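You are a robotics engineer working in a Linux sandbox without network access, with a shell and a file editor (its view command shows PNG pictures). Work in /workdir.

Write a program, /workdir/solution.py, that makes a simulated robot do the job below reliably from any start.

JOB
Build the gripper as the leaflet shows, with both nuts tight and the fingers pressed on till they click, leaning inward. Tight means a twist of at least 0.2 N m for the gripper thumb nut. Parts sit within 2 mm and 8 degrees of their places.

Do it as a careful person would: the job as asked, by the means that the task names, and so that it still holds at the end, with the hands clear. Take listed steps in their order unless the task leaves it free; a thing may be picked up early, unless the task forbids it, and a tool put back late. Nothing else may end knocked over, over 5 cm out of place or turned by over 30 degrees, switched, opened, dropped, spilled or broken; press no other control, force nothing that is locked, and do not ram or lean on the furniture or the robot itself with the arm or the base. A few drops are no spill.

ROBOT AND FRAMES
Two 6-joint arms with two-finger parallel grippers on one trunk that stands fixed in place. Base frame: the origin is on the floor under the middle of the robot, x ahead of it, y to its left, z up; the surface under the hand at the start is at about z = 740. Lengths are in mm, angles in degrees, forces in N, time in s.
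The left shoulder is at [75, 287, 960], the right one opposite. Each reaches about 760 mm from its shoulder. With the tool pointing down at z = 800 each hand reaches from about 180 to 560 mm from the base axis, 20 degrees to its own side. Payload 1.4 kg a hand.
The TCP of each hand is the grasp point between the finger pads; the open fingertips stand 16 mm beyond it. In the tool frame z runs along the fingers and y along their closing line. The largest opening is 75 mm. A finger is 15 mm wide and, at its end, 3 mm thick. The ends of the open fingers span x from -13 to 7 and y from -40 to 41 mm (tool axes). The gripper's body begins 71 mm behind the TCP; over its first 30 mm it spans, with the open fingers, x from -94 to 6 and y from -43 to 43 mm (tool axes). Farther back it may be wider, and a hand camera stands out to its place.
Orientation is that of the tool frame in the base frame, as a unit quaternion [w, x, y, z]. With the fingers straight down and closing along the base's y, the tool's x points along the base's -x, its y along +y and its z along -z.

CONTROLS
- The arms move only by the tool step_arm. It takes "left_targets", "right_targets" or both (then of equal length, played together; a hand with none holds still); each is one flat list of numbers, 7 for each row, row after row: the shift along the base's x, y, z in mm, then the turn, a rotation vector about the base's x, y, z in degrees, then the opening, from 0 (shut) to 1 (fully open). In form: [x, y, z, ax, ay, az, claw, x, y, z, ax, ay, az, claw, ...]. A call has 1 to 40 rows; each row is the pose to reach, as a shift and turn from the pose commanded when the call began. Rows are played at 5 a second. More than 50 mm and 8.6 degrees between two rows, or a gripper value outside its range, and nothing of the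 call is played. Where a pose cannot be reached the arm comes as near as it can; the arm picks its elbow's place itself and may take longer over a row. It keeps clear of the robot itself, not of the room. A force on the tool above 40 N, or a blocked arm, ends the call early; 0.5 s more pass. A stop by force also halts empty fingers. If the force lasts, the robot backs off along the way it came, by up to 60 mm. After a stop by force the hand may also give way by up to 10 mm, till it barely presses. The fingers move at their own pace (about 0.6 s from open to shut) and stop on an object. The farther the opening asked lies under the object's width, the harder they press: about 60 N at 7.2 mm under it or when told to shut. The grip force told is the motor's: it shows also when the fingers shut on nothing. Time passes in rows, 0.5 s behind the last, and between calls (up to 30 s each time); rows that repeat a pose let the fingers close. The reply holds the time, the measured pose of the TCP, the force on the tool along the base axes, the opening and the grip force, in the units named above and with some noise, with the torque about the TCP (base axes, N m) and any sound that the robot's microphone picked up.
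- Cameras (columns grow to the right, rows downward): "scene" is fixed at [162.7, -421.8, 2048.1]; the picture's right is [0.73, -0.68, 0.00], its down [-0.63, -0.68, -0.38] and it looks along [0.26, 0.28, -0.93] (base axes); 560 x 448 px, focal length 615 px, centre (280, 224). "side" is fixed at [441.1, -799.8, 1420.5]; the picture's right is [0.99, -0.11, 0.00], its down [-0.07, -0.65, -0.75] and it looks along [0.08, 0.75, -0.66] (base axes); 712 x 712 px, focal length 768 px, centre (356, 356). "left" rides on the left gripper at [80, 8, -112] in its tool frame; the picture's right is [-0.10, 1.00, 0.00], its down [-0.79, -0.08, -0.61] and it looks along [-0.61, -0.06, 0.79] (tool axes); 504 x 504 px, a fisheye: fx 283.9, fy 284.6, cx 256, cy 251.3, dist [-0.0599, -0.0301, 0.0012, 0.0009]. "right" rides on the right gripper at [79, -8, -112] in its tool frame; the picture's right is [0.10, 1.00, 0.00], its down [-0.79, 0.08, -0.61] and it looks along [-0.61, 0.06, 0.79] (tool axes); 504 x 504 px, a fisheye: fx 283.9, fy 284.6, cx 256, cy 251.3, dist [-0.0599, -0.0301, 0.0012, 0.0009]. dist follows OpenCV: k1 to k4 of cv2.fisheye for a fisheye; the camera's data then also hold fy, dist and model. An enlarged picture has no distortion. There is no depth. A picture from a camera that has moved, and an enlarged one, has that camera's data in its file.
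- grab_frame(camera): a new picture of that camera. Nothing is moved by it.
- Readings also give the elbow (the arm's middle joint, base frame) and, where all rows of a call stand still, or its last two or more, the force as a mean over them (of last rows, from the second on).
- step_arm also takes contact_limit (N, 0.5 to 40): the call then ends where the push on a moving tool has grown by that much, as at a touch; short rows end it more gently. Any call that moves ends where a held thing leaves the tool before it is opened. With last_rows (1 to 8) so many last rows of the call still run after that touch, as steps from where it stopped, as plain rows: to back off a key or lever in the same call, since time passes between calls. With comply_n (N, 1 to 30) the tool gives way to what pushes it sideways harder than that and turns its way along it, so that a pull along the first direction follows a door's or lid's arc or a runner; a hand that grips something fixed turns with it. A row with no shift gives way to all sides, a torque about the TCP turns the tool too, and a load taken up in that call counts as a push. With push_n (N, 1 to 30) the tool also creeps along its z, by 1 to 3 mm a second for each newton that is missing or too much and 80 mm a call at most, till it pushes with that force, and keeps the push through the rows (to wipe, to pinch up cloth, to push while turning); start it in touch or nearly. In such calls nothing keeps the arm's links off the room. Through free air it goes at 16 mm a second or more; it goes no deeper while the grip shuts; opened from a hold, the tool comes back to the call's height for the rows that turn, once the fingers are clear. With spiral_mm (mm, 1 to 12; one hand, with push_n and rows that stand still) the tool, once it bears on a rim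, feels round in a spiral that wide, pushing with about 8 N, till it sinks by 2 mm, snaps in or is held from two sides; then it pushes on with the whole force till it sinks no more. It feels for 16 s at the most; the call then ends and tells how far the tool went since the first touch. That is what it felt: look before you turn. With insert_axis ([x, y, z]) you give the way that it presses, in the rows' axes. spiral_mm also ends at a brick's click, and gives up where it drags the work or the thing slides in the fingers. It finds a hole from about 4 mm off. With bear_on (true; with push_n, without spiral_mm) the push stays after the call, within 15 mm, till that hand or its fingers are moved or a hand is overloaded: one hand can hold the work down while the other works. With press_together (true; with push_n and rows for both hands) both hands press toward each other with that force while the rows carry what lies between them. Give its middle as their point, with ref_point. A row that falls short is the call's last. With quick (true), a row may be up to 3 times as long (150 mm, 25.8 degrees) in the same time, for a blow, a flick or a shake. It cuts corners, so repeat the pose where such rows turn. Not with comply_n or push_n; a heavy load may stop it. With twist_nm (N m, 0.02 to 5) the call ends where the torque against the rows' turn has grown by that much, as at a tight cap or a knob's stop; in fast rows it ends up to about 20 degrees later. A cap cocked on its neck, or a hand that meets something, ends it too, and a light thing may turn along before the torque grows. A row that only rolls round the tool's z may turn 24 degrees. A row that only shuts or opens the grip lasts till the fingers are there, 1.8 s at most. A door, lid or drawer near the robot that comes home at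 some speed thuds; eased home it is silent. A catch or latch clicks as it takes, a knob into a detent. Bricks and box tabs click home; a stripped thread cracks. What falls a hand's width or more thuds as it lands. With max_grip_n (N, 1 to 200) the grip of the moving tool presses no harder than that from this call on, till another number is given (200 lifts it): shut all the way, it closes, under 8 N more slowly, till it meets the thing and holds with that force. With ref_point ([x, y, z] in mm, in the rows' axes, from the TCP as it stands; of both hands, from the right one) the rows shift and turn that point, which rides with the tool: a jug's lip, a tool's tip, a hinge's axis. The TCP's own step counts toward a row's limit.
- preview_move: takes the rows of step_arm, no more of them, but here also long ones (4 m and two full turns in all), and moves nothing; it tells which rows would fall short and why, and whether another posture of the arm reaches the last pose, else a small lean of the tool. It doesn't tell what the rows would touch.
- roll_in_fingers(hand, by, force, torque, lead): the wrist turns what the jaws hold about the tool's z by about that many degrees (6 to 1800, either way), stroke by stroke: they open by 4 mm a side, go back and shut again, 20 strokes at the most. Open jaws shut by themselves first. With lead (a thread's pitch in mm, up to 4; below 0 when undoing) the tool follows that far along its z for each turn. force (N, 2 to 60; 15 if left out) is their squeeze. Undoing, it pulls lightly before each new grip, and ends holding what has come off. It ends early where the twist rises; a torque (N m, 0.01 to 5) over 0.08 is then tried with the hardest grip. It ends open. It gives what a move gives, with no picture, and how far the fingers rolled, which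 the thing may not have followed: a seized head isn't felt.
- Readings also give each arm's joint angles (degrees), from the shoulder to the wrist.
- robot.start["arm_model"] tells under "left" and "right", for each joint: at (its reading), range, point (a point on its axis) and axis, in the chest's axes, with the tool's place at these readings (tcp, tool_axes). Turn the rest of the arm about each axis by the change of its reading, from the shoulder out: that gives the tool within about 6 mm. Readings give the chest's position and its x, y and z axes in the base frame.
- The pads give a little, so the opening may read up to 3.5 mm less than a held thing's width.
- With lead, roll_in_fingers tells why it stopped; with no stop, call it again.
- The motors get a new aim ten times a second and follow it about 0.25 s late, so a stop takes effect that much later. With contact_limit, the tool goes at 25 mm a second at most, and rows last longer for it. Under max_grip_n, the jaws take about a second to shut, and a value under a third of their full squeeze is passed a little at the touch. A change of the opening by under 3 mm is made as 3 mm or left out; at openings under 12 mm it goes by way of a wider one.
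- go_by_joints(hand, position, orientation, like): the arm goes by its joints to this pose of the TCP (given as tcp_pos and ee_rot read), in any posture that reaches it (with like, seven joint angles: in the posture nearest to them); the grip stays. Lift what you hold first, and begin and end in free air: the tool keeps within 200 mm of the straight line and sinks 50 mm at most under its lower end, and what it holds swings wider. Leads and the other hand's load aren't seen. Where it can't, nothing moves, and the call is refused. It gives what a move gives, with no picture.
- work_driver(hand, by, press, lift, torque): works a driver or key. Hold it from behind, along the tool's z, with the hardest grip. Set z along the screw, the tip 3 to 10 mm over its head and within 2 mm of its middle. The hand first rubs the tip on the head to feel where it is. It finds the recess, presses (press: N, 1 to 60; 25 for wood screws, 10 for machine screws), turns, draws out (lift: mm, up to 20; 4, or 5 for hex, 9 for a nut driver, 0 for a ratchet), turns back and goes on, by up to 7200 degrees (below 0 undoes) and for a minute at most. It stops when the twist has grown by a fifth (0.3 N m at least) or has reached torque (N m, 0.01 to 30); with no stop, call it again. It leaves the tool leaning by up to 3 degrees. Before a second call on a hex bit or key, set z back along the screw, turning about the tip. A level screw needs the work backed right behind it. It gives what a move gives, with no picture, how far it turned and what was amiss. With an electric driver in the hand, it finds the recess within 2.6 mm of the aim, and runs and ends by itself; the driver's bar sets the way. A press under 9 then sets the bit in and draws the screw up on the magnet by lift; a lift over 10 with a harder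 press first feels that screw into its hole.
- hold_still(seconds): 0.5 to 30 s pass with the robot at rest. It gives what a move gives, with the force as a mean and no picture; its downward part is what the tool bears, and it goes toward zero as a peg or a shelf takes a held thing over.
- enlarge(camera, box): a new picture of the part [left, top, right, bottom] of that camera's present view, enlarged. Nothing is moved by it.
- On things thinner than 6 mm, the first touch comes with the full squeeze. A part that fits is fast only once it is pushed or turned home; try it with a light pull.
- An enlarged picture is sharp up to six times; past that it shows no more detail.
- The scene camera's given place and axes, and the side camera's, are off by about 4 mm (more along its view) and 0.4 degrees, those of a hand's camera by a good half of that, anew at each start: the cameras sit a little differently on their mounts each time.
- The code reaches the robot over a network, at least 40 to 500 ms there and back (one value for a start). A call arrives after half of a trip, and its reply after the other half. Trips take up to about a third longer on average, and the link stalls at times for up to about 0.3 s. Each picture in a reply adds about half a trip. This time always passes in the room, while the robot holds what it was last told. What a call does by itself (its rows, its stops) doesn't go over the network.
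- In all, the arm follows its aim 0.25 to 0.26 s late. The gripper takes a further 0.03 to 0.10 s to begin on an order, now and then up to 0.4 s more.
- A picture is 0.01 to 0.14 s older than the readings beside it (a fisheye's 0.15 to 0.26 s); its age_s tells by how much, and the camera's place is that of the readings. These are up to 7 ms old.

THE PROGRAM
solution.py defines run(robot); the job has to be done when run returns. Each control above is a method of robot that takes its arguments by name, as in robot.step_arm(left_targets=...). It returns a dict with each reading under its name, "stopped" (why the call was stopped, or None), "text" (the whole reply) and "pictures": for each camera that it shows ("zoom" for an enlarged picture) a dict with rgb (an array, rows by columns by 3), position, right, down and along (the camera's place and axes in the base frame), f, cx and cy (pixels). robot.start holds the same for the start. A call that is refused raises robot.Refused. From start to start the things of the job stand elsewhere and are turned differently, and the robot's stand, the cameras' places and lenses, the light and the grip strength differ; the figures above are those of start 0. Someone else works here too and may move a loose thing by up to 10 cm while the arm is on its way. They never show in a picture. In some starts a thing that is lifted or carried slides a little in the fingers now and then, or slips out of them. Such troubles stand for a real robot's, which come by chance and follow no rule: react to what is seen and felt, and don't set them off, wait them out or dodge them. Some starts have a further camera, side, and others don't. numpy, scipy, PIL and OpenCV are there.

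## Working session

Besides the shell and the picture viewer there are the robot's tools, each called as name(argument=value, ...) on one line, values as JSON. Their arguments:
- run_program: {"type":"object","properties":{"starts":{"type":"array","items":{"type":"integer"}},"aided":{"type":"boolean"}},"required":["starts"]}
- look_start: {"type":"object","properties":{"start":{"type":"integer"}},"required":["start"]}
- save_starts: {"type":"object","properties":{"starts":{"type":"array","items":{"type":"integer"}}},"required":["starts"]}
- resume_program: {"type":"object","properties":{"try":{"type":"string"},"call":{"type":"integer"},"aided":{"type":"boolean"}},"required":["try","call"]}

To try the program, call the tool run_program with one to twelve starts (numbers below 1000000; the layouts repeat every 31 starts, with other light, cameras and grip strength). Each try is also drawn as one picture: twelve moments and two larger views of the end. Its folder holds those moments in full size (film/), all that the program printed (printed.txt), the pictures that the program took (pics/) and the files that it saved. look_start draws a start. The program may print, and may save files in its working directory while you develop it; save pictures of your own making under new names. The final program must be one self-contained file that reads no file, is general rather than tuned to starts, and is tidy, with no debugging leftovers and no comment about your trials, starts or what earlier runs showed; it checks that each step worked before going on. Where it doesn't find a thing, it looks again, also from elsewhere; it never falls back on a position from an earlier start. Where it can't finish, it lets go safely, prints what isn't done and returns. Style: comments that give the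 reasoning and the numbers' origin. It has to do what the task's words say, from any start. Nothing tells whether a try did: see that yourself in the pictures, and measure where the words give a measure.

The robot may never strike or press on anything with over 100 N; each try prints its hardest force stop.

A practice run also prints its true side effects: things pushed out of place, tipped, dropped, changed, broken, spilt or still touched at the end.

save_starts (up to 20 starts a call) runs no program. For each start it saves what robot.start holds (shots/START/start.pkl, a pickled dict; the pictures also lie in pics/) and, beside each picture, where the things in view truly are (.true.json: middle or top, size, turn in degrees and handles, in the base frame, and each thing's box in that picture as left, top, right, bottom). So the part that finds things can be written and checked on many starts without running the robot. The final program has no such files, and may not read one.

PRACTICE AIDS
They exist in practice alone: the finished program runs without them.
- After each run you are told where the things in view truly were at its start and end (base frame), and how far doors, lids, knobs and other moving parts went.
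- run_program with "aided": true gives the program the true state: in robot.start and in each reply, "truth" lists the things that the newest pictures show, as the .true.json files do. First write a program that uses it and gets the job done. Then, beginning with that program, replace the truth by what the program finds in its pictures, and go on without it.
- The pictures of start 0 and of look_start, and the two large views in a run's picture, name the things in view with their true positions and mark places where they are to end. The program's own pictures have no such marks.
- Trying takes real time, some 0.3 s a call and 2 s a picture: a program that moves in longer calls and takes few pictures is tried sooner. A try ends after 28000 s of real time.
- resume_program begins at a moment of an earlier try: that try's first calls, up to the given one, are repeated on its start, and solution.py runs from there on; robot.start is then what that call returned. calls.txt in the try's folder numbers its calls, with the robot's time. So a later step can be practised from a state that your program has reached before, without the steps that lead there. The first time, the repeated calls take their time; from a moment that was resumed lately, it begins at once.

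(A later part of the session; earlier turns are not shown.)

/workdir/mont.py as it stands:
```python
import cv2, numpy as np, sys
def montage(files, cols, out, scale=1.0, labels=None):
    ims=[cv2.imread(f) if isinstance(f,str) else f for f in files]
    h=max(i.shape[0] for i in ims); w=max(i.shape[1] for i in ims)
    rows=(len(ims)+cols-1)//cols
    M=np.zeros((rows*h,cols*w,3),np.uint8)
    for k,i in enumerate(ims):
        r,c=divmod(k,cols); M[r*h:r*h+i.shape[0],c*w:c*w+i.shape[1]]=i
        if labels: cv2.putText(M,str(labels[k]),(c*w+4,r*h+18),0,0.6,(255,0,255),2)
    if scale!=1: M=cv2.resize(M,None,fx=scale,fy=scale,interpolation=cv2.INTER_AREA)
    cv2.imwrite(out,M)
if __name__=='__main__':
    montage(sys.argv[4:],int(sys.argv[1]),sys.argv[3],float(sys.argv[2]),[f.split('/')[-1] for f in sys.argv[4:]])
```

run_program(starts=[0])

```text
start 0: the program ran to its end; ended at 53 s after 60 calls; force stops 0; side effects: none; picture: runs/004_start0/film.png
truly, at the start (base frame, mm): gripper body middle [520.0, -96.0, 784.0], turned -83.0 degrees; servo motor middle [548.0, 89.0, 770.0], turned -91.0 degrees; guide frame middle [622.0, 153.0, 752.0], turned -91.0 degrees; brass pinion middle [530.0, 170.0, 749.0], turned 75.0 degrees; slotted cover middle [622.0, -345.0, 755.0], turned -90.0 degrees; brass spacer middle [551.0, 234.0, 750.0], turned -91.0 degrees; toothed slider middle [484.0, 177.0, 759.0], turned -91.0 degrees; rubber fingertip middle [474.0, -381.0, 757.0], turned -96.0 degrees; brass spacer middle [483.0, 236.0, 750.0], turned -91.0 degrees; toothed slider middle [482.0, 89.0, 759.0], turned -91.0 degrees; rubber fingertip middle [542.0, -350.0, 757.0], turned 145.0 degrees; gripper thumb nut middle [519.0,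 -390.0, 751.0], turned 5.0 degrees; gripper finger middle [545.0, -277.0, 772.0], turned -90.0 degrees; gripper thumb nut middle [531.0, -434.0, 751.0], turned 12.0 degrees; gripper finger middle [480.0, -266.0, 754.0], turned 22.0 degrees; gripper drive tray middle [555.0, 154.0, 746.0], turned -91.0 degrees
truly, at the end (base frame, mm): gripper body middle [520.0, -96.0, 784.0], turned -83.0 degrees; servo motor middle [548.0, 89.0, 770.0], turned -91.0 degrees; guide frame middle [622.0, 153.0, 752.0], turned -91.0 degrees; brass pinion middle [530.0, 170.0, 749.0], turned 75.0 degrees; slotted cover middle [622.0, -345.0, 755.0], turned -90.0 degrees; brass spacer middle [551.0, 234.0, 750.0], turned -91.0 degrees; toothed slider middle [484.0, 177.0, 759.0], turned -91.0 degrees; rubber fingertip middle [474.0, -381.0, 757.0], turned -96.0 degrees; brass spacer middle [483.0, 236.0, 750.0], turned -91.0 degrees; toothed slider middle [482.0, 89.0, 759.0], turned -91.0 degrees; rubber fingertip middle [542.0, -350.0, 757.0], turned 145.0 degrees; gripper thumb nut middle [519.0, -390.0, 751.0], turned 5.0 degrees; gripper finger middle [545.0, -277.0, 772.0], turned -90.0 degrees; gripper thumb nut middle [531.0, -434.0, 751.0], turned 12.0 degrees; gripper finger middle [480.0, -266.0, 754.0], turned 22.0 degrees; gripper finger tray middle [550.0, -345.0, 746.0], turned -90.0 degrees
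8.7, 0.0, 94.2, 67.4, 89.5, 24.7] [3.4, 2.1, -0.3] 75.0
0.49 [] 46.0 [336.3, -150.6, 929.3] [-0.003, 0.0, 1.0, 0.004] [24.8, 18.7, 0.0, 94.3, 67.0, 89.5, 24.7] [3.2, 1.8, 1.2] 75.0
0.4 [] 46.8 [336.3, -150.6, 929.3] [-0.003, 0.0, 1.0, 0.004] [24.8, 18.7, 0.0, 94.3, 67.0, 89.5, 24.7] [3.7, 1.8, 1.0] 75.0
0.46 [] 47.7 [335.5, -150.8, 926.7] [-0.003, 0.0, 1.0, 0.003] [24.8, 18.7, 0.0, 94.9, 66.5, 89.5, 24.7] [2.4, 1.7, 0.8] 75.0
0.65 [] 48.6 [335.4, -150.9, 926.7] [-0.003, 0.0, 1.0, 0.003] [24.8, 18.7, 0.0, 94.9, 66.5, 89.5, 24.7] [2.4, 2.1, 0.0] 75.0
0.45 [] 49.5 [335.7, -150.8, 926.1] [-0.003, 0.0, 1.0, 0.004] [24.8, 18.7, 0.0, 95.1, 66.3, 89.5, 24.7] [3.2, 1.9, 1.0] 75.0
time_s: 52.2
left_tcp_pos: [254.4, 98.6, 1016.6]
left_ee_rot: [0.0, 0.002, 1.0, -0.005]
left_wrist_force: [0.7, 0.9, -0.3]
left_mean force: [0.12, -0.13, 0.02]
left_wrist_torque: [-0.02, -0.05, 0.01]
left_width: 75.0
left_gripper_force: 0.1
left_joint angles: [40.0, 8.9, 0.0, 86.5, 84.1, 89.5, 39.8]
left_elbow: [107.0, 261.1, 1220.8]
right_tcp_pos: [335.6, -150.9, 926.1]
right_ee_rot: [-0.003, 0.0, 1.0, 0.004]
right_wrist_force: [3.0, 2.5, 2.2]
right_mean force: [3.0, 1.94, 1.09]
right_wrist_torque: [0.02, 0.03, -0.03]
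right_width: 75.0
right_gripper_force: 0.1
right_joint angles: [24.7, 18.7, 0.0, 95.1, 66.3, 89.5, 24.7]
right_elbow: [155.1, -256.3, 1210.0]
chest position: [0.1, -0.1, 959.9]
chest axes: [[1.0, 0.0, 0.0], [0.0, 1.0, 0.0], [0.0, 0.0, 1.0]]
right hand would fall short: row 1 (row 1: joint 4 at its end (1 is at the shoulder); short by 130.0 mm and 0.0 degrees; no clear posture reaches the last pose from here) ['stopped', 'text', 'right hand would fall short', 'pictures']
1.3282196521759033 taken ['stopped', 'text', 'taken', 'pictures']
1.2307100296020508 2.74 times; it has an f, cx and cy of its own ['stopped', 'text', '2.74 times; it has an f, cx and cy of its own', 'pictures'] {'position': array([ 257.2, -159.3, 1038. ]), 'right': array([-0.0955,  0.9954,  0.0063]), 'down': array([0.7906, 0.072 , 0.6081]), 'along': array([ 0.6047,  0.0631, -0.7939]), 'f': 777.4, 'cx': 254.9, 'cy': 240.0, 'age_s': 0.194}
0.9329514503479004 2.22 times; it has an f, cx and cy of its own ['stopped', 'text', '2.22 times; it has an f, cx and cy of its own', 'pictures'] {'position': array([ 257.2, -159.3, 1038. ]), 'right': array([-0.0955,  0.9954,  0.0063]), 'down': array([0.7906, 0.072 , 0.608 ]), 'along': array([ 0.6047,  0.0631, -0.7939]), 'f': 629.4, 'cx': 837.5, 'cy': 364.9, 'age_s': 0.207}
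```

```bash
cd /workdir; head -c 11000 runs/004_start0/printed.txt | grep -v '^left\|^chest' | cut -c1-170; ls runs/004_start0/pics
```

```text
/workdir/runs/004_start0 ['Refused', '__class__', '__delattr__', '__dict__', '__dir__', '__doc__', '__eq__', '__firstlineno__', '__format__', '__ge__', '__getattr__', '__
0.97 [] 1.4 [338.9, -147.3, 934.9] [0.007, 0.0, 1.0, 0.009] [25.0, 18.2, 0.0, 93.6, 67.1, 89.5, 25.0] [-0.1, 0.5, 1.4] 75.0
time_s: 1.4
right_tcp_pos: [338.9, -147.3, 934.9]
right_ee_rot: [0.007, 0.0, 1.0, 0.009]
right_wrist_force: [-0.1, 0.5, 1.4]
right_wrist_torque: [-0.05, 0.06, -0.05]
right_width: 75.0
right_gripper_force: 0.1
right_joint angles: [25.0, 18.2, 0.0, 93.6, 67.1, 89.5, 25.0]
right_elbow: [153.1, -257.0, 1211.1]
right joints allow a turn about the tool's z of: [90.0, -150.0]
['stopped', 'text', 'time_s', 'left_tcp_pos', 'left_ee_rot', 'left_wrist_force', 'left_wrist_torque', 'left_width', 'left_gripper_force', 'left_joint angles', 'left_elbow
0.44 [] 2.3 [338.9, -148.3, 933.8] [0.005, 0.0, 1.0, 0.008] [24.9, 18.4, 0.0, 93.6, 67.1, 89.5, 24.9] [-1.7, 0.2, 0.9] 75.0
0.39 [] 3.2 [338.9, -148.3, 933.8] [0.005, 0.0, 1.0, 0.008] [24.9, 18.4, 0.0, 93.6, 67.1, 89.5, 24.9] [-0.8, 0.5, 1.7] 75.0
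0.44 [] 4.1 [338.9, -148.5, 933.0] [0.004, 0.0, 1.0, 0.007] [24.8, 18.5, 0.0, 93.6, 67.1, 89.5, 24.8] [-2.0, 0.6, 0.4] 75.0
0.51 [] 5.0 [339.4, -149.8, 931.8] [0.002, 0.0, 1.0, 0.006] [24.7, 18.8, 0.0, 93.6, 67.1, 89.5, 24.7] [-4.2, -1.5, -1.2] 75.0
0.68 [] 5.9 [339.1, -150.1, 930.0] [-0.001, 0.0, 1.0, 0.004] [24.7, 19.1, 0.0, 93.6, 67.2, 89.5, 24.7] [-6.3, -2.6, -2.4] 75.0
0.47 [] 6.8 [340.2, -149.2, 929.8] [0.0, 0.0, 1.0, 0.005] [24.7, 19.4, 0.0, 93.3, 67.1, 89.5, 24.7] [-4.3, -2.1, -1.8] 75.0
0.38 [] 7.7 [340.6, -149.2, 929.5] [0.0, 0.0, 1.0, 0.005] [24.7, 19.5, 0.0, 93.2, 67.1, 89.5, 24.6] [-5.2, -2.0, -1.7] 75.0
0.4 [] 8.6 [342.8, -149.3, 929.3] [0.0, 0.0, 1.0, 0.005] [24.5, 19.8, 0.0, 92.8, 67.1, 89.5, 24.5] [-4.9, -1.9, -2.2] 75.0
0.49 [] 9.5 [342.9, -149.1, 929.3] [0.001, 0.0, 1.0, 0.005] [24.6, 19.8, 0.0, 92.8, 67.1, 89.5, 24.5] [-1.7, -0.2, -0.1] 75.0
0.37 [] 10.3 [342.7, -149.1, 929.5] [0.0, 0.0, 1.0, 0.005] [24.6, 19.8, 0.0, 92.8, 67.1, 89.5, 24.5] [-0.7, -1.1, -1.0] 75.0
0.72 [] 11.2 [342.6, -148.9, 929.6] [0.001, -0.001, 1.0, 0.005] [24.6, 19.8, 0.0, 92.8, 67.1, 89.5, 24.5] [0.3, 0.7, 0.4] 75.0
0.44 [] 12.1 [342.7, -148.9, 929.6] [0.001, -0.001, 1.0, 0.005] [24.6, 19.8, 0.0, 92.8, 67.1, 89.5, 24.5] [2.0, 1.5, 1.3] 75.0
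0.4 [] 13.0 [341.6, -148.4, 928.5] [-0.001, -0.002, 1.0, 0.005] [24.7, 19.7, 0.0, 93.0, 67.0, 89.5, 24.6] [6.1, 3.0, 1.3] 75.0
0.43 [] 13.9 [340.6, -149.7, 927.9] [-0.003, -0.001, 1.0, 0.005] [24.6, 19.7, 0.0, 93.3, 67.0, 89.5, 24.5] [6.2, 3.2, 2.3] 75.0
0.38 [] 14.8 [338.5, -149.9, 926.3] [-0.005, -0.002, 1.0, 0.003] [24.7, 19.6, 0.0, 93.8, 66.9, 89.5, 24.6] [3.7, 1.6, -0.1] 75.0
0.43 [] 15.7 [338.0, -149.8, 926.8] [-0.004, -0.002, 1.0, 0.003] [24.8, 19.5, 0.0, 93.9, 66.9, 89.5, 24.6] [4.3, 1.4, 1.8] 75.0
0.56 [] 16.6 [337.8, -149.8, 926.7] [-0.004, -0.002, 1.0, 0.003] [24.8, 19.5, 0.0, 93.9, 66.9, 89.5, 24.6] [4.2, 1.9, -0.2] 75.0
0.37 [] 17.5 [336.2, -150.3, 926.8] [-0.005, -0.002, 1.0, 0.003] [24.8, 19.1, 0.0, 94.4, 66.9, 89.5, 24.6] [4.7, 2.0, 1.4] 75.0
0.47 [] 18.4 [335.9, -150.2, 926.7] [-0.005, -0.003, 1.0, 0.003] [24.9, 19.1, 0.0, 94.4, 66.9, 89.5, 24.6] [2.3, 0.1, 0.2] 75.0
0.4 [] 19.2 [335.5, -149.0, 926.7] [-0.005, -0.002, 1.0, 0.003] [25.0, 19.1, 0.0, 94.4, 66.9, 89.5, 24.8] [1.7, 0.6, -0.7] 75.0
0.4 [] 20.1 [335.5, -149.0, 926.7] [-0.005, -0.002, 1.0, 0.003] [25.0, 19.1, 0.0, 94.4, 66.9, 89.5, 24.8] [1.9, -0.1, 0.0] 75.0
0.38 [] 21.0 [334.7, -148.2, 926.9] [-0.005, -0.002, 1.0, 0.003] [25.3, 19.1, 0.0, 94.4, 66.9, 89.5, 25.0] [0.3, -0.5, -0.9] 75.0
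0.63 [] 21.9 [334.8, -148.2, 927.0] [-0.005, -0.003, 1.0, 0.003] [25.3, 19.1, 0.0, 94.4, 66.9, 89.5, 25.0] [1.9, -0.3, -1.3] 75.0
0.44 [] 22.8 [334.3, -146.7, 926.9] [-0.005, -0.003, 1.0, 0.003] [25.5, 19.1, 0.0, 94.4, 66.9, 89.5, 25.2] [0.2, -0.6, -0.8] 75.0
0.39 [] 23.7 [334.1, -146.3, 926.9] [-0.005, -0.003, 1.0, 0.003] [25.6, 19.1, 0.0, 94.4, 66.9, 89.5, 25.3] [-0.9, -0.3, -1.1] 75.0
0.39 [] 24.6 [333.8, -145.5, 927.0] [-0.005, -0.003, 1.0, 0.003] [25.7, 19.1, 0.0, 94.4, 66.9, 89.5, 25.4] [0.4, -0.3, -1.3] 75.0
0.4 [] 25.5 [333.8, -145.4, 927.1] [-0.005, -0.003, 1.0, 0.003] [25.7, 19.1, 0.0, 94.4, 66.9, 89.5, 25.4] [-1.0, -1.2, -0.1] 75.0
0.37 [] 26.4 [333.9, -145.5, 927.1] [-0.005, -0.003, 1.0, 0.003] [25.7, 19.1, 0.0, 94.3, 66.9, 89.5, 25.4] [0.2, -0.4, -1.3] 75.0
0.59 [] 27.3 [334.1, -145.8, 927.2] [-0.004, -0.002, 1.0, 0.003] [25.6, 19.1, 0.0, 94.3, 66.9, 89.5, 25.4] [1.3, -0.4, -0.6] 75.0
0.39 [] 28.1 [334.3, -146.0, 927.2] [-0.004, -0.002, 1.0, 0.003] [25.6, 19.1, 0.0, 94.3, 66.9, 89.5, 25.4] [0.6, -0.9, -0.2] 75.0
0.47 [] 29.0 [334.8, -146.4, 927.0] [-0.004, -0.001, 1.0, 0.004] [25.4, 19.1, 0.0, 94.4, 66.8, 89.5, 25.3] [1.2, 0.6, 0.4] 75.0
0.52 [] 29.9 [335.0, -146.8, 927.1] [-0.004, 0.0, 1.0, 0.004] [25.4, 19.1, 0.0, 94.4, 66.8, 89.5, 25.3] [3.4, 2.6, -0.1] 75.0
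0.45 [] 30.8 [335.2, -147.1, 926.8] [-0.004, -0.001, 1.0, 0.004] [25.3, 19.1, 0.0, 94.4, 66.8, 89.5, 25.2] [3.4, 3.1, 1.4] 75.0
0.46 [] 31.7 [335.2, -148.0, 926.5] [-0.004, -0.001, 1.0, 0.004] [25.2, 19.1, 0.0, 94.5, 66.7, 89.5, 25.2] [3.4, 2.1, 0.7] 75.0
0.64 [] 32.6 [335.4, -148.7, 926.6] [-0.004, 0.0, 1.0, 0.004] [25.1, 19.1, 0.0, 94.5, 66.7, 89.5, 25.1] [2.9, 2.7, 0.7] 75.0
0.38 [] 33.5 [335.5, -149.5, 926.5] [-0.004, 0.0, 1.0, 0.004] [25.0, 19.0, 0.0, 94.5, 66.7, 89.5, 25.0] [4.0, 2.5, 1.7] 75.0
0.4 [] 34.4 [335.8, -149.3, 927.0] [-0.004, 0.0, 1.0, 0.004] [25.0, 18.9, 0.0, 94.5, 66.8, 89.5, 25.0] [4.3, 3.2, 0.5] 75.0
0.45 [] 35.3 [335.7, -149.4, 927.1] [-0.004, 0.0, 1.0, 0.004] [25.0, 18.9, 0.0, 94.5, 66.8, 89.5, 25.0] [3.4, 1.9, 0.6] 75.0
0.43 [] 36.2 [335.6, -149.5, 927.4] [-0.004, 0.0, 1.0, 0.004] [25.0, 18.9, 0.0, 94.5, 66.8, 89.5, 25.0] [3.3, 1.3, 0.5] 75.0
0.42 [] 37.0 [335.5, -150.4, 928.0] [-0.004, 0.0, 1.0, 0.004] [24.8, 18.8, 0.0, 94.5, 66.9, 89.5, 24.8] [0.1, -0.5, -1.2] 75.0
0.68 [] 37.9 [335.5, -150.3, 928.1] [-0.004, 0.0, 1.0, 0.004] [24.8, 18.8, 0.0, 94.5, 66.9, 89.5, 24.8] [0.0, -0.3, -0.8] 75.0
0.43 [] 38.8 [335.6, -150.3, 928.2] [-0.004, 0.0, 1.0, 0.004] [24.8, 18.8, 0.0, 94.5, 66.9, 89.5, 24.8] [1.1, 1.6, -2.1] 75.0
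0.48 [] 39.7 [335.1, -151.2, 928.4] [-0.005, 0.0, 1.0, 0.003] [24.8, 18.8, 0.0, 94.5, 67.1, 89.5, 24.7] [-0.3, 0.2, -2.3] 75.0
0.42 [] 40.6 [334.9, -151.3, 930.4] [-0.006, 0.0, 1.0, 0.003] [24.8, 18.7, 0.0, 94.1, 67.6, 89.5, 24.7] [-0.5, 0.4, -1.8] 75.0
0.4 [] 41.5 [335.2, -151.0, 930.3] [-0.005, 0.0, 1.0, 0.003] [24.8, 18.7, 0.0, 94.1, 67.5, 89.5, 24.7] [1.1, 0.5, -1.4] 75.0
0.6 [] 42.4 [335.4, -150.9, 930.2] [-0.004, -0.001, 1.0, 0.003] [24.8, 18.7, 0.0, 94.1, 67.4, 89.5, 24.7] [1.0, 1.6, -0.1] 75.0
0.62 [] 43.3 [335.6, -151.0, 930.3] [-0.004, 0.0, 1.0, 0.003] [24.8, 18.7, 0.0, 94.1, 67.4, 89.5, 24.7] [2.3, 2.3, 1.6] 75.0
0.44 [] 44.2 [335.7, -150.9, 930.2] [-0.003, 0.0, 1.0, 0.003] [24.8, 18.7, 0.0, 94.2, 67.3, 89.5, 24.7] [4.0, 1.7, 1.1] 75.0
0.4 [] 45.1 [335.6, -151.0, 930.3] [-0.004, 0.0, 1.0, 0.003] [24.8, 18.7, 0.0, 94.2, 67.4, 89.5, 24.7] [3.4, 2.1, -0.3] 75.0
0.49 [] 46.0 [336.3, -150.6, 929.3] [-0.003, 0.0, 1.0, 0.004] [24.8, 18.7, 0.0, 94.3, 67.0, 89.5, 24.7] [3.2, 1.8, 1.2] 75.0
0.4 [] 46.8 [336.3, -150.6, 929.3] [-0.003, 0.0, 1.0, 0.004] [24.8, 18.7, 0.0, 94.3, 67.0, 89.5, 24.7] [3.7, 1.8, 1.0] 75.0
0.46 [] 47.7 [335.5, -150.8, 926.7] [-0.003, 0.0, 1.0, 0.003] [24.8, 18.7, 0.0, 94.9, 66.5, 89.5, 24.7] [2.4, 1.7, 0.8] 75.0
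0.65 [] 48.6 [335.4, -150.9, 926.7] [-0.003, 0.0, 1.0, 0.003] [24.8, 18.7, 0.0, 94.9, 66.5, 89.5, 24.7] [2.4, 2.1, 0.0] 75.0
0.45 [] 49.5 [335.7, -150.8, 926.1] [-0.003, 0.0, 1.0, 0.004] [24.8, 18.7, 0.0, 95.1, 66.3, 89.5, 24.7] [3.2, 1.9, 1.0] 75.0
time_s: 52.2
right_tcp_pos: [335.6, -150.9, 926.1]
right_ee_rot: [-0.003, 0.0, 1.0, 0.004]
right_wrist_force: [3.0, 2.5, 2.2]
right_mean force: [3.0, 1.94, 1.09]
right_wrist_torque: [0.02, 0.03, -0.03]
right_width: 75.0
right_gripper_force: 0.1
right_joint angles: [24.7, 18.7, 0.0, 95.1, 66.3, 89.5, 24.7]
right_elbow: [155.1, -256.3, 1210.0]
right hand would fall short: row 1 (row 1: joint 4 at its end (1 is at the shoulder); short by 130.0 mm and 0.0 degrees; no clear posture reaches the last pose from here)
1.3282196521759033 taken ['stopped', 'text', 'taken', 'pictures']
1.2307100296020508 2.74 times; it has an f, cx and cy of its own ['stopped', 'text', '2.74 times; it has an f, cx and cy of its own', 'pictures'] {'position': array([ 257
0.9329514503479004 2.22 times; it has an f, cx and cy of its own ['stopped', 'text', '2.22 times; it has an f, cx and cy of its own', 'pictures'] {'position': array([ 257
000_left.json
000_left.png
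000_right.json
000_right.png
000_scene.json
000_scene.png
000_side.json
000_side.png
067_right.json
067_right.png
068_zoom.json
068_zoom.png
070_zoom.json
070_zoom.png
```

```bash
cd /workdir; cat > solution.py <<'EOF'
import numpy as np, time, pickle, os
def proj(p,X):
    d=np.array(X)-p['position']
    z=d@p['along']
    return np.array([p['cx']+p['f']*(d@p['right'])/z, p['cy']+p['f']*(d@p['down'])/z])
def run(robot):
    S=robot.start; out=[]
    for cam in ['side','scene']:
        p=S['pictures'][cam]; H,W=p['rgb'].shape[:2]
        things=list(S['truth'])+[dict(name='rh',centre=np.array(S['right_tcp_pos'])+[10,0,30])]
        for t in things:
            if 'tray' in t['name']: continue
            if cam=='scene' and t['name'] not in('gripper body','guide frame','slotted cover','toothed slider','gripper finger'): continue
            c=proj(p,t['centre']); w,h=W/6,H/6
            if t['name'] in ('gripper body','guide frame','slotted cover','rh') and cam=='side': w,h=W/4.5,H/4.5
            box=[c[0]-w/2,c[1]-h/2,c[0]+w/2,c[1]+h/2]
            if box[0]<0 or box[1]<0 or box[2]>W or box[3]>H: continue
            r=robot.enlarge(camera=cam,box=[int(b) for b in box])
            out.append((cam,t,r['pictures']['zoom']))
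    pickle.dump(out,open('zooms.pkl','wb'))
EOF
```

```text
(no output)
```

run_program(starts=[0,3,8,11], aided=true)

```text
start 0: the program ran to its end; ended at 7 s after 23 calls; force stops 0; side effects: none; picture: runs/005_start0/film.png
truly, at the start (base frame, mm): gripper body middle [520.0, -96.0, 784.0], turned -83.0 degrees; servo motor middle [548.0, 89.0, 770.0], turned -91.0 degrees; guide frame middle [622.0, 153.0, 752.0], turned -91.0 degrees; brass pinion middle [530.0, 170.0, 749.0], turned 75.0 degrees; slotted cover middle [622.0, -345.0, 755.0], turned -90.0 degrees; brass spacer middle [551.0, 234.0, 750.0], turned -91.0 degrees; toothed slider middle [484.0, 177.0, 759.0], turned -91.0 degrees; rubber fingertip middle [474.0, -381.0, 757.0], turned -96.0 degrees; brass spacer middle [483.0, 236.0, 750.0], turned -91.0 degrees; toothed slider middle [482.0, 89.0, 759.0], turned -91.0 degrees; rubber fingertip middle [542.0, -350.0, 757.0], turned 145.0 degrees; gripper thumb nut middle [519.0, -390.0, 751.0], turned 5.0 degrees; gripper finger middle [545.0, -277.0, 772.0], turned -90.0 degrees; gripper thumb nut middle [531.0, -434.0, 751.0], turned 12.0 degrees; gripper finger middle [480.0, -266.0, 754.0], turned 22.0 degrees; gripper drive tray middle [555.0, 154.0, 746.0], turned -91.0 degrees
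truly, at the end (base frame, mm): gripper body middle [520.0, -96.0, 784.0], turned -83.0 degrees; servo motor middle [548.0, 89.0, 770.0], turned -91.0 degrees; guide frame middle [622.0, 153.0, 752.0], turned -91.0 degrees; brass pinion middle [530.0, 170.0, 749.0], turned 75.0 degrees; slotted cover middle [622.0, -345.0, 755.0], turned -90.0 degrees; brass spacer middle [551.0, 234.0, 750.0], turned -91.0 degrees; toothed slider middle [484.0, 177.0, 759.0], turned -91.0 degrees; rubber fingertip middle [474.0, -381.0, 757.0], turned -96.0 degrees; brass spacer middle [483.0, 236.0, 750.0], turned -91.0 degrees; toothed slider middle [482.0, 89.0, 759.0], turned -91.0 degrees; rubber fingertip middle [542.0, -350.0, 757.0], turned 145.0 degrees; gripper thumb nut middle [519.0, -390.0, 751.0], turned 5.0 degrees; gripper finger middle [545.0, -277.0, 772.0], turned -90.0 degrees; gripper thumb nut middle [531.0, -434.0, 751.0], turned 12.0 degrees; gripper finger middle [480.0, -266.0, 754.0], turned 22.0 degrees; gripper drive tray middle [555.0, 154.0, 746.0], turned -91.0 degrees

start 3: the program ran to its end; ended at 7 s after 23 calls; force stops 0; side effects: none; picture: runs/005_start3/film.png
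truly, at the start (base frame, mm): gripper body middle [478.0, -120.0, 784.0], turned 19.0 degrees; servo motor middle [552.0, 89.0, 770.0], turned -89.0 degrees; guide frame middle [625.0, 155.0, 752.0], turned -89.0 degrees; brass pinion middle [563.0, 178.0, 749.0], turned -2.0 degrees; slotted cover middle [633.0, -338.0, 755.0], turned -86.0 degrees; brass spacer middle [551.0, 234.0, 750.0], turned -89.0 degrees; toothed slider middle [509.0, 162.0, 759.0], turned -87.0 degrees; rubber fingertip middle [517.0, -380.0, 757.0], turned -151.0 degrees; brass spacer middle [483.0, 233.0, 750.0], turned -89.0 degrees; toothed slider middle [499.0, 95.0, 759.0], turned 4.0 degrees; rubber fingertip middle [494.0, -295.0, 757.0], turned -172.0 degrees; gripper thumb nut middle [562.0, -419.0, 751.0], turned -86.0 degrees; gripper finger middle [525.0, -268.0, 754.0], turned -46.0 degrees; gripper thumb nut middle [494.0, -424.0, 751.0], turned -86.0 degrees; gripper finger middle [456.0, -269.0, 754.0], turned -19.0 degrees; gripper drive tray middle [557.0, 154.0, 746.0], turned -89.0 degrees
truly, at the end (base frame, mm): gripper body middle [478.0, -120.0, 784.0], turned 19.0 degrees; servo motor middle [552.0, 89.0, 770.0], turned -89.0 degrees; guide frame middle [625.0, 155.0, 752.0], turned -89.0 degrees; brass pinion middle [563.0, 178.0, 749.0], turned -2.0 degrees; slotted cover middle [633.0, -338.0, 755.0], turned -86.0 degrees; brass spacer middle [551.0, 234.0, 750.0], turned -89.0 degrees; toothed slider middle [509.0, 162.0, 759.0], turned -87.0 degrees; rubber fingertip middle [517.0, -380.0, 757.0], turned -151.0 degrees; brass spacer middle [483.0, 233.0, 750.0], turned -89.0 degrees; toothed slider middle [499.0, 95.0, 759.0], turned 4.0 degrees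; rubber fingertip middle [494.0, -295.0, 757.0], turned -172.0 degrees; gripper thumb nut middle [562.0, -419.0, 751.0], turned -86.0 degrees; gripper finger middle [525.0, -268.0, 754.0], turned -46.0 degrees; gripper thumb nut middle [494.0, -424.0, 751.0], turned -86.0 degrees; gripper finger middle [456.0, -269.0, 754.0], turned -19.0 degrees; gripper drive tray middle [557.0, 154.0, 746.0], turned -89.0 degrees

start 8: the program ran to its end; ended at 10 s after 22 calls; force stops 0; side effects: none; picture: runs/005_start8/film.png
truly, at the start (base frame, mm): gripper body middle [474.0, 3.0, 784.0], turned -150.0 degrees; servo motor middle [558.0, 169.0, 770.0], turned 63.0 degrees; guide frame middle [618.0, 245.0, 752.0], turned -90.0 degrees; brass pinion middle [545.0, 243.0, 749.0], turned -90.0 degrees; slotted cover middle [622.0, -245.0, 755.0], turned -90.0 degrees; brass spacer middle [545.0, 325.0, 750.0], turned -90.0 degrees; toothed slider middle [479.0, 266.0, 759.0], turned -90.0 degrees; rubber fingertip middle [555.0, -324.0, 757.0], turned -35.0 degrees; brass spacer middle [477.0, 325.0, 750.0], turned -90.0 degrees; toothed slider middle [479.0, 178.0, 759.0], turned -90.0 degrees; rubber fingertip middle [509.0, -157.0, 757.0], turned 16.0 degrees; gripper thumb nut middle [563.0, -164.0, 751.0], turned 94.0 degrees; gripper finger middle [522.0, -199.0, 754.0], turned 52.0 degrees; gripper thumb nut middle [483.0, -306.0, 751.0], turned 46.0 degrees; gripper finger middle [477.0, -177.0, 772.0], turned -90.0 degrees; gripper finger tray middle [550.0, -245.0, 746.0], turned -90.0 degrees
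truly, at the end (base frame, mm): gripper body middle [474.0, 3.0, 784.0], turned -150.0 degrees; servo motor middle [558.0, 169.0, 770.0], turned 63.0 degrees; guide frame middle [618.0, 245.0, 752.0], turned -90.0 degrees; brass pinion middle [545.0, 243.0, 749.0], turned -90.0 degrees; slotted cover middle [622.0, -245.0, 755.0], turned -90.0 degrees; brass spacer middle [545.0, 325.0, 750.0], turned -90.0 degrees; toothed slider middle [479.0, 266.0, 759.0], turned -90.0 degrees; rubber fingertip middle [555.0, -324.0, 757.0], turned -35.0 degrees; brass spacer middle [477.0, 325.0, 750.0], turned -90.0 degrees; toothed slider middle [479.0, 178.0, 759.0], turned -90.0 degrees; rubber fingertip middle [509.0, -157.0, 757.0], turned 16.0 degrees; gripper thumb nut middle [563.0, -164.0, 751.0], turned 94.0 degrees; gripper finger middle [522.0, -199.0, 754.0], turned 52.0 degrees; gripper thumb nut middle [483.0, -306.0, 751.0], turned 46.0 degrees; gripper finger middle [477.0, -177.0, 772.0], turned -90.0 degrees; gripper finger tray middle [550.0, -245.0, 746.0], turned -90.0 degrees

start 11: the program ran to its end; ended at 9 s after 23 calls; force stops 0; side effects: none; picture: runs/005_start11/film.png
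truly, at the start (base frame, mm): gripper body middle [453.0, -5.0, 784.0], turned -26.0 degrees; servo motor middle [545.0, 180.0, 770.0], turned -90.0 degrees; guide frame middle [618.0, 245.0, 752.0], turned -90.0 degrees; brass pinion middle [545.0, 278.0, 749.0], turned 6.0 degrees; slotted cover middle [622.0, -245.0, 755.0], turned -90.0 degrees; brass spacer middle [545.0, 325.0, 750.0], turned -90.0 degrees; toothed slider middle [479.0, 266.0, 759.0], turned -90.0 degrees; rubber fingertip middle [564.0, -263.0, 757.0], turned -51.0 degrees; brass spacer middle [477.0, 325.0, 750.0], turned -90.0 degrees; toothed slider middle [479.0, 178.0, 759.0], turned -90.0 degrees; rubber fingertip middle [590.0, -147.0, 757.0], turned 99.0 degrees; gripper thumb nut middle [545.0, -320.0, 751.0], turned -90.0 degrees; gripper finger middle [540.0, -207.0, 754.0], turned -21.0 degrees; gripper thumb nut middle [498.0, -286.0, 751.0], turned -65.0 degrees; gripper finger middle [477.0, -177.0, 772.0], turned -90.0 degrees; gripper finger tray middle [550.0, -245.0, 746.0], turned -90.0 degrees
truly, at the end (base frame, mm): gripper body middle [453.0, -5.0, 784.0], turned -26.0 degrees; servo motor middle [545.0, 180.0, 770.0], turned -90.0 degrees; guide frame middle [618.0, 245.0, 752.0], turned -90.0 degrees; brass pinion middle [545.0, 278.0, 749.0], turned 6.0 degrees; slotted cover middle [622.0, -245.0, 755.0], turned -90.0 degrees; brass spacer middle [545.0, 325.0, 750.0], turned -90.0 degrees; toothed slider middle [479.0, 266.0, 759.0], turned -90.0 degrees; rubber fingertip middle [564.0, -263.0, 757.0], turned -51.0 degrees; brass spacer middle [477.0, 325.0, 750.0], turned -90.0 degrees; toothed slider middle [479.0, 178.0, 759.0], turned -90.0 degrees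; rubber fingertip middle [590.0, -147.0, 757.0], turned 99.0 degrees; gripper thumb nut middle [545.0, -320.0, 751.0], turned -90.0 degrees; gripper finger middle [540.0, -207.0, 754.0], turned -21.0 degrees; gripper thumb nut middle [498.0, -286.0, 751.0], turned -65.0 degrees; gripper finger middle [477.0, -177.0, 772.0], turned -90.0 degrees; gripper finger tray middle [550.0, -245.0, 746.0], turned -90.0 degrees
```

```bash
cd /workdir; ls runs; ls -la --time-style=full-iso runs/*/zooms.pkl runs/*/solution.py
```

```text
001_start0
004_start0
005_start0
005_start11
005_start3
005_start8
-rw-r--r-- 1 agent agent      786 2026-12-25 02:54:30.415400232 +0000 runs/001_start0/solution.py
-rw-r--r-- 1 agent agent     1424 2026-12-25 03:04:42.899336905 +0000 runs/004_start0/solution.py
-rw-r--r-- 1 agent agent     1071 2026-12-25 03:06:13.687106571 +0000 runs/005_start0/solution.py
-rw-r--r-- 1 agent agent 29612414 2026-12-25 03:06:37.969493438 +0000 runs/005_start0/zooms.pkl
-rw-r--r-- 1 agent agent     1071 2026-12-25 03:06:16.686475056 +0000 runs/005_start11/solution.py
-rw-r--r-- 1 agent agent 29612414 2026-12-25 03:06:43.029493651 +0000 runs/005_start11/zooms.pkl
-rw-r--r-- 1 agent agent     1071 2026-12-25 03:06:15.737552938 +0000 runs/005_start3/solution.py
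-rw-r--r-- 1 agent agent 29612414 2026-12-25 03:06:38.865493475 +0000 runs/005_start3/zooms.pkl
-rw-r--r-- 1 agent agent     1071 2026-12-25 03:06:21.833135337 +0000 runs/005_start8/solution.py
-rw-r--r-- 1 agent agent 28091139 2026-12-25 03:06:45.533493757 +0000 runs/005_start8/zooms.pkl
```

```bash
cd /workdir; df -h /workdir | tail -1; cat > vz.py <<'EOF'
import pickle, sys, cv2
from mont import montage
def load():
    Z=[]
    for s in [0,3,8,11]:
        for k,(cam,t,p) in enumerate(pickle.load(open('runs/005_start%d/zooms.pkl'%s,'rb'))): Z.append((s,k,cam,t,p))
    return Z
if __name__=='__main__':
    Z=load(); name=sys.argv[1]; half=int(sys.argv[2]); cols=int(sys.argv[3]); sc=float(sys.argv[4]); cams=sys.argv[5] if len(sys.argv)>5 else 'side scene'
    ims=[];lab=[]
    for s,k,cam,t,p in Z:
        if name in t['name'] and cam in cams:
            im=p['rgb'][:,:,::-1]; H,W=im.shape[:2]
            c=im[max(0,H//2-half):H//2+half,max(0,W//2-half):W//2+half]
            ims.append(cv2.resize(c,None,fx=sc,fy=sc,interpolation=cv2.INTER_CUBIC)); lab.append('%d/%d y%s'%(s,k,t.get('yaw')))
    montage(ims,cols,'pics/m.png',1,lab)
EOF
python3 vz.py slider 175 4 1.35 side; cp pics/m.png pics/m1.png; python3 vz.py "gripper finger" 175 4 1.35 side
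```

```text
/dev/vda        252G  1.8G   80G   3% /
```

View /workdir/pics/m1.png

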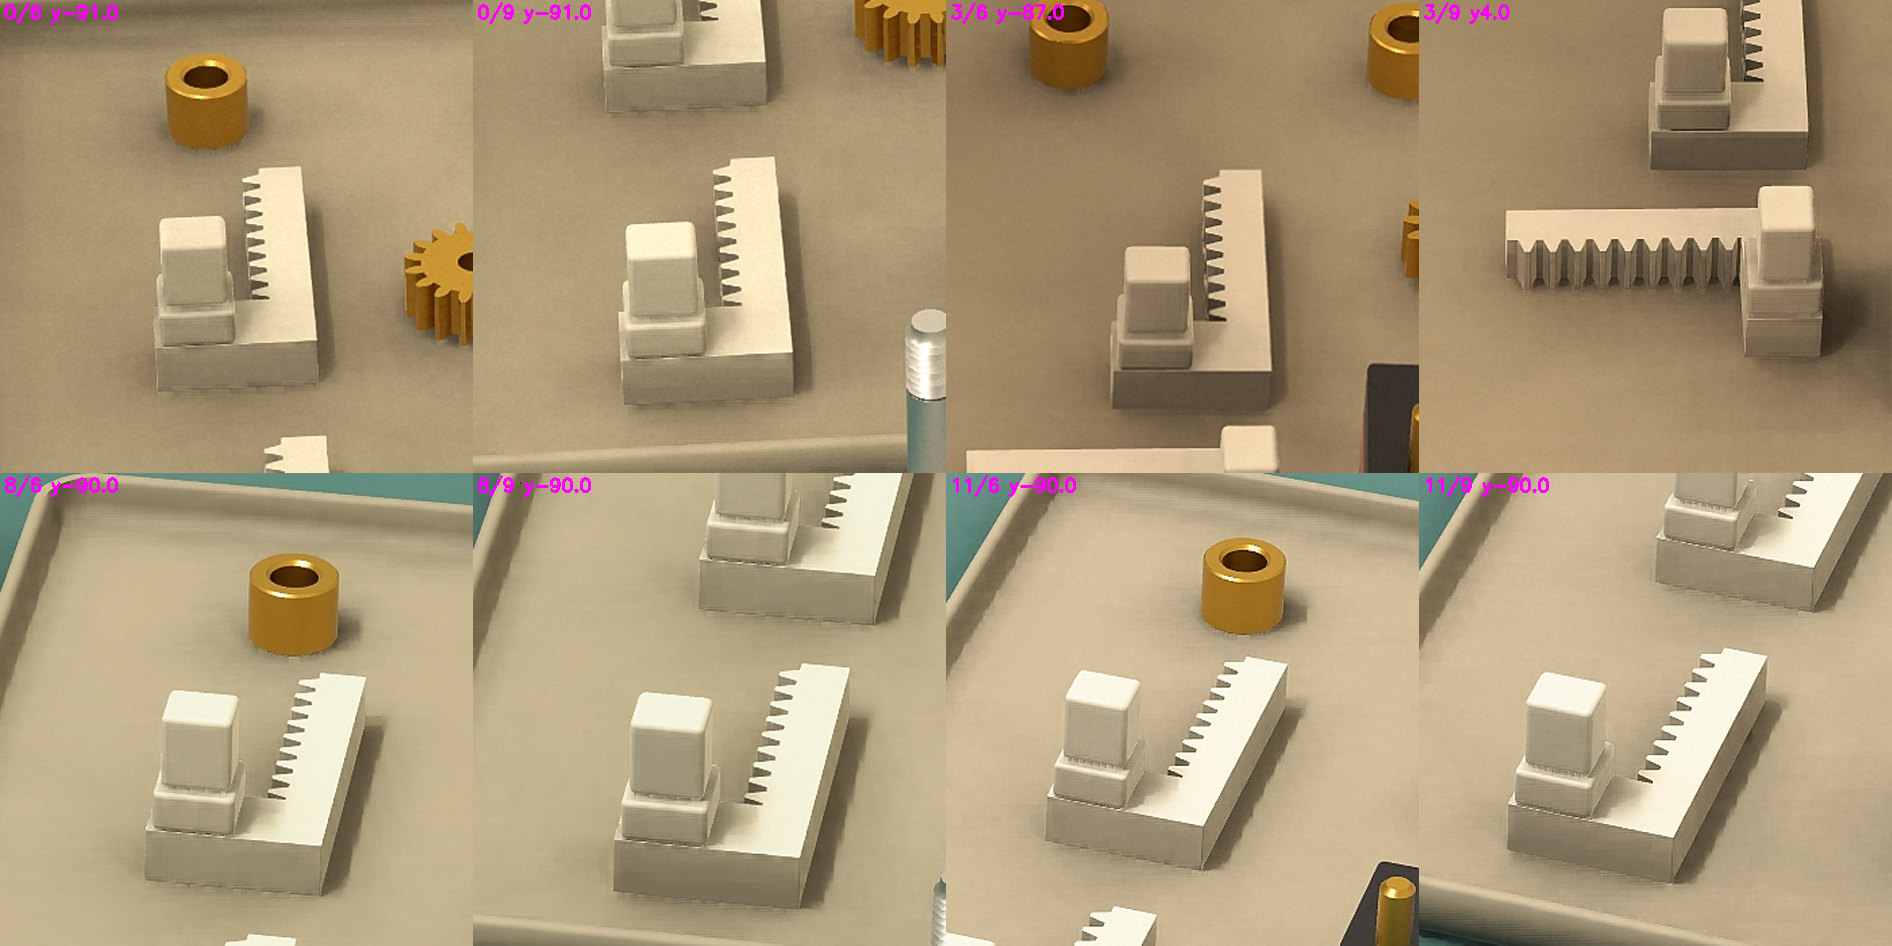

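View /workdir/pics/m.png

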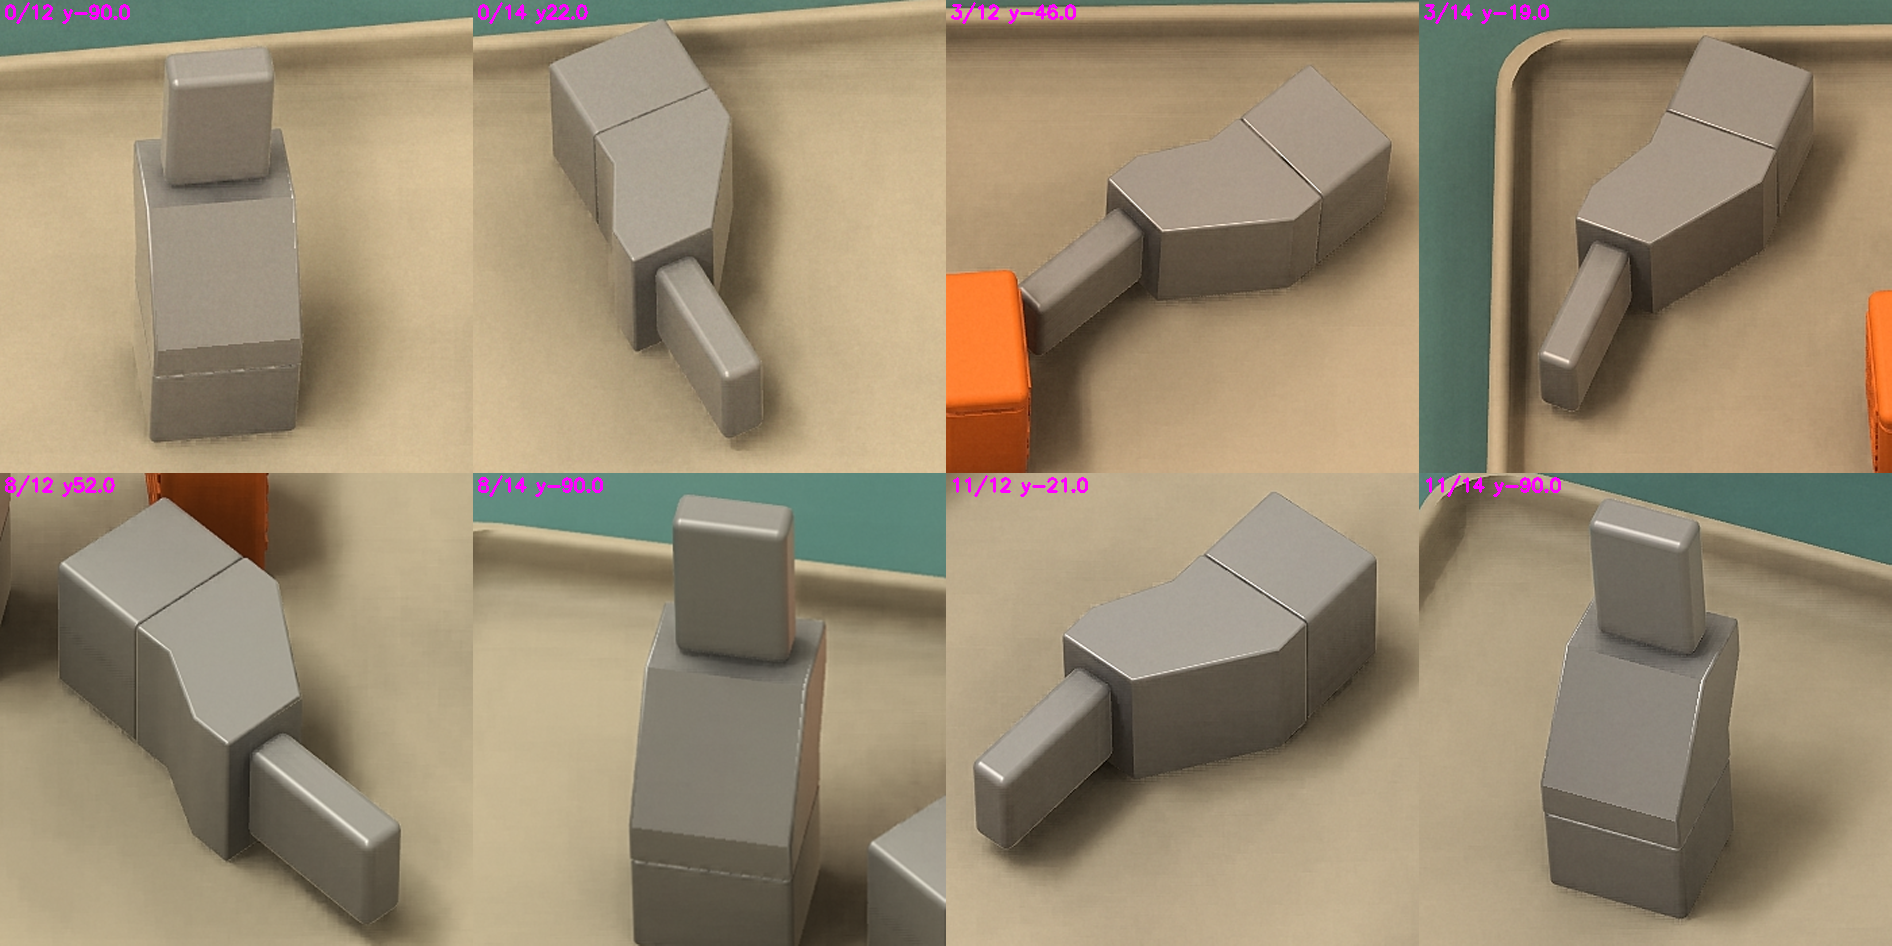

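```bash
cd /workdir; cat > vz2.py <<'EOF'
from vz import *
Z=load()
def pick(L,out,cols):
    ims=[];lab=[]
    for (s,k,half,sc) in L:
        for z in Z:
            if z[0]==s and z[1]==k:
                im=z[4]['rgb'][:,:,::-1]; H,W=im.shape[:2]
                c=im[max(0,H//2-half):H//2+half,max(0,W//2-half):W//2+half]
                ims.append(cv2.resize(c,None,fx=sc,fy=sc,interpolation=cv2.INTER_CUBIC)); lab.append('%d/%d y%s'%(s,k,z[3].get('yaw')))
    montage(ims,cols,out,1,lab)
pick([(0,1,200,1.1),(8,1,200,1.1),(0,3,100,2.2),(11,3,100,2.2),(0,7,110,2),(0,10,110,2),(8,7,110,2),(11,7,110,2),(0,11,110,2),(8,11,110,2),(0,5,80,2.75),(8,10,110,2)],'pics/m1.png',4)
pick([(0,15,356,0.9),(3,15,356,0.9),(11,15,356,0.9),(11,4,356,0.9),(8,2,356,0.9),(11,0,356,0.9)],'pics/m.png',3)
print([(z[0],z[1],z[2],z[3]['name']) for z in Z if z[1]>=15 and z[0] in(0,8)])
EOF
python3 vz2.py
```

```text
[(0, 15, 'side', 'rh'), (0, 16, 'scene', 'gripper body'), (0, 17, 'scene', 'guide frame'), (0, 18, 'scene', 'slotted cover'), (0, 19, 'scene', 'toothed slider'), (0, 20, 'scene', 'toothed slider'), (0, 21, 'scene', 'gripper finger'), (0, 22, 'scene', 'gripper finger'), (8, 15, 'scene', 'gripper body'), (8, 16, 'scene', 'guide frame'), (8, 17, 'scene', 'slotted cover'), (8, 18, 'scene', 'toothed slider'), (8, 19, 'scene', 'toothed slider'), (8, 20, 'scene', 'gripper finger'), (8, 21, 'scene', 'gripper finger')]
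```

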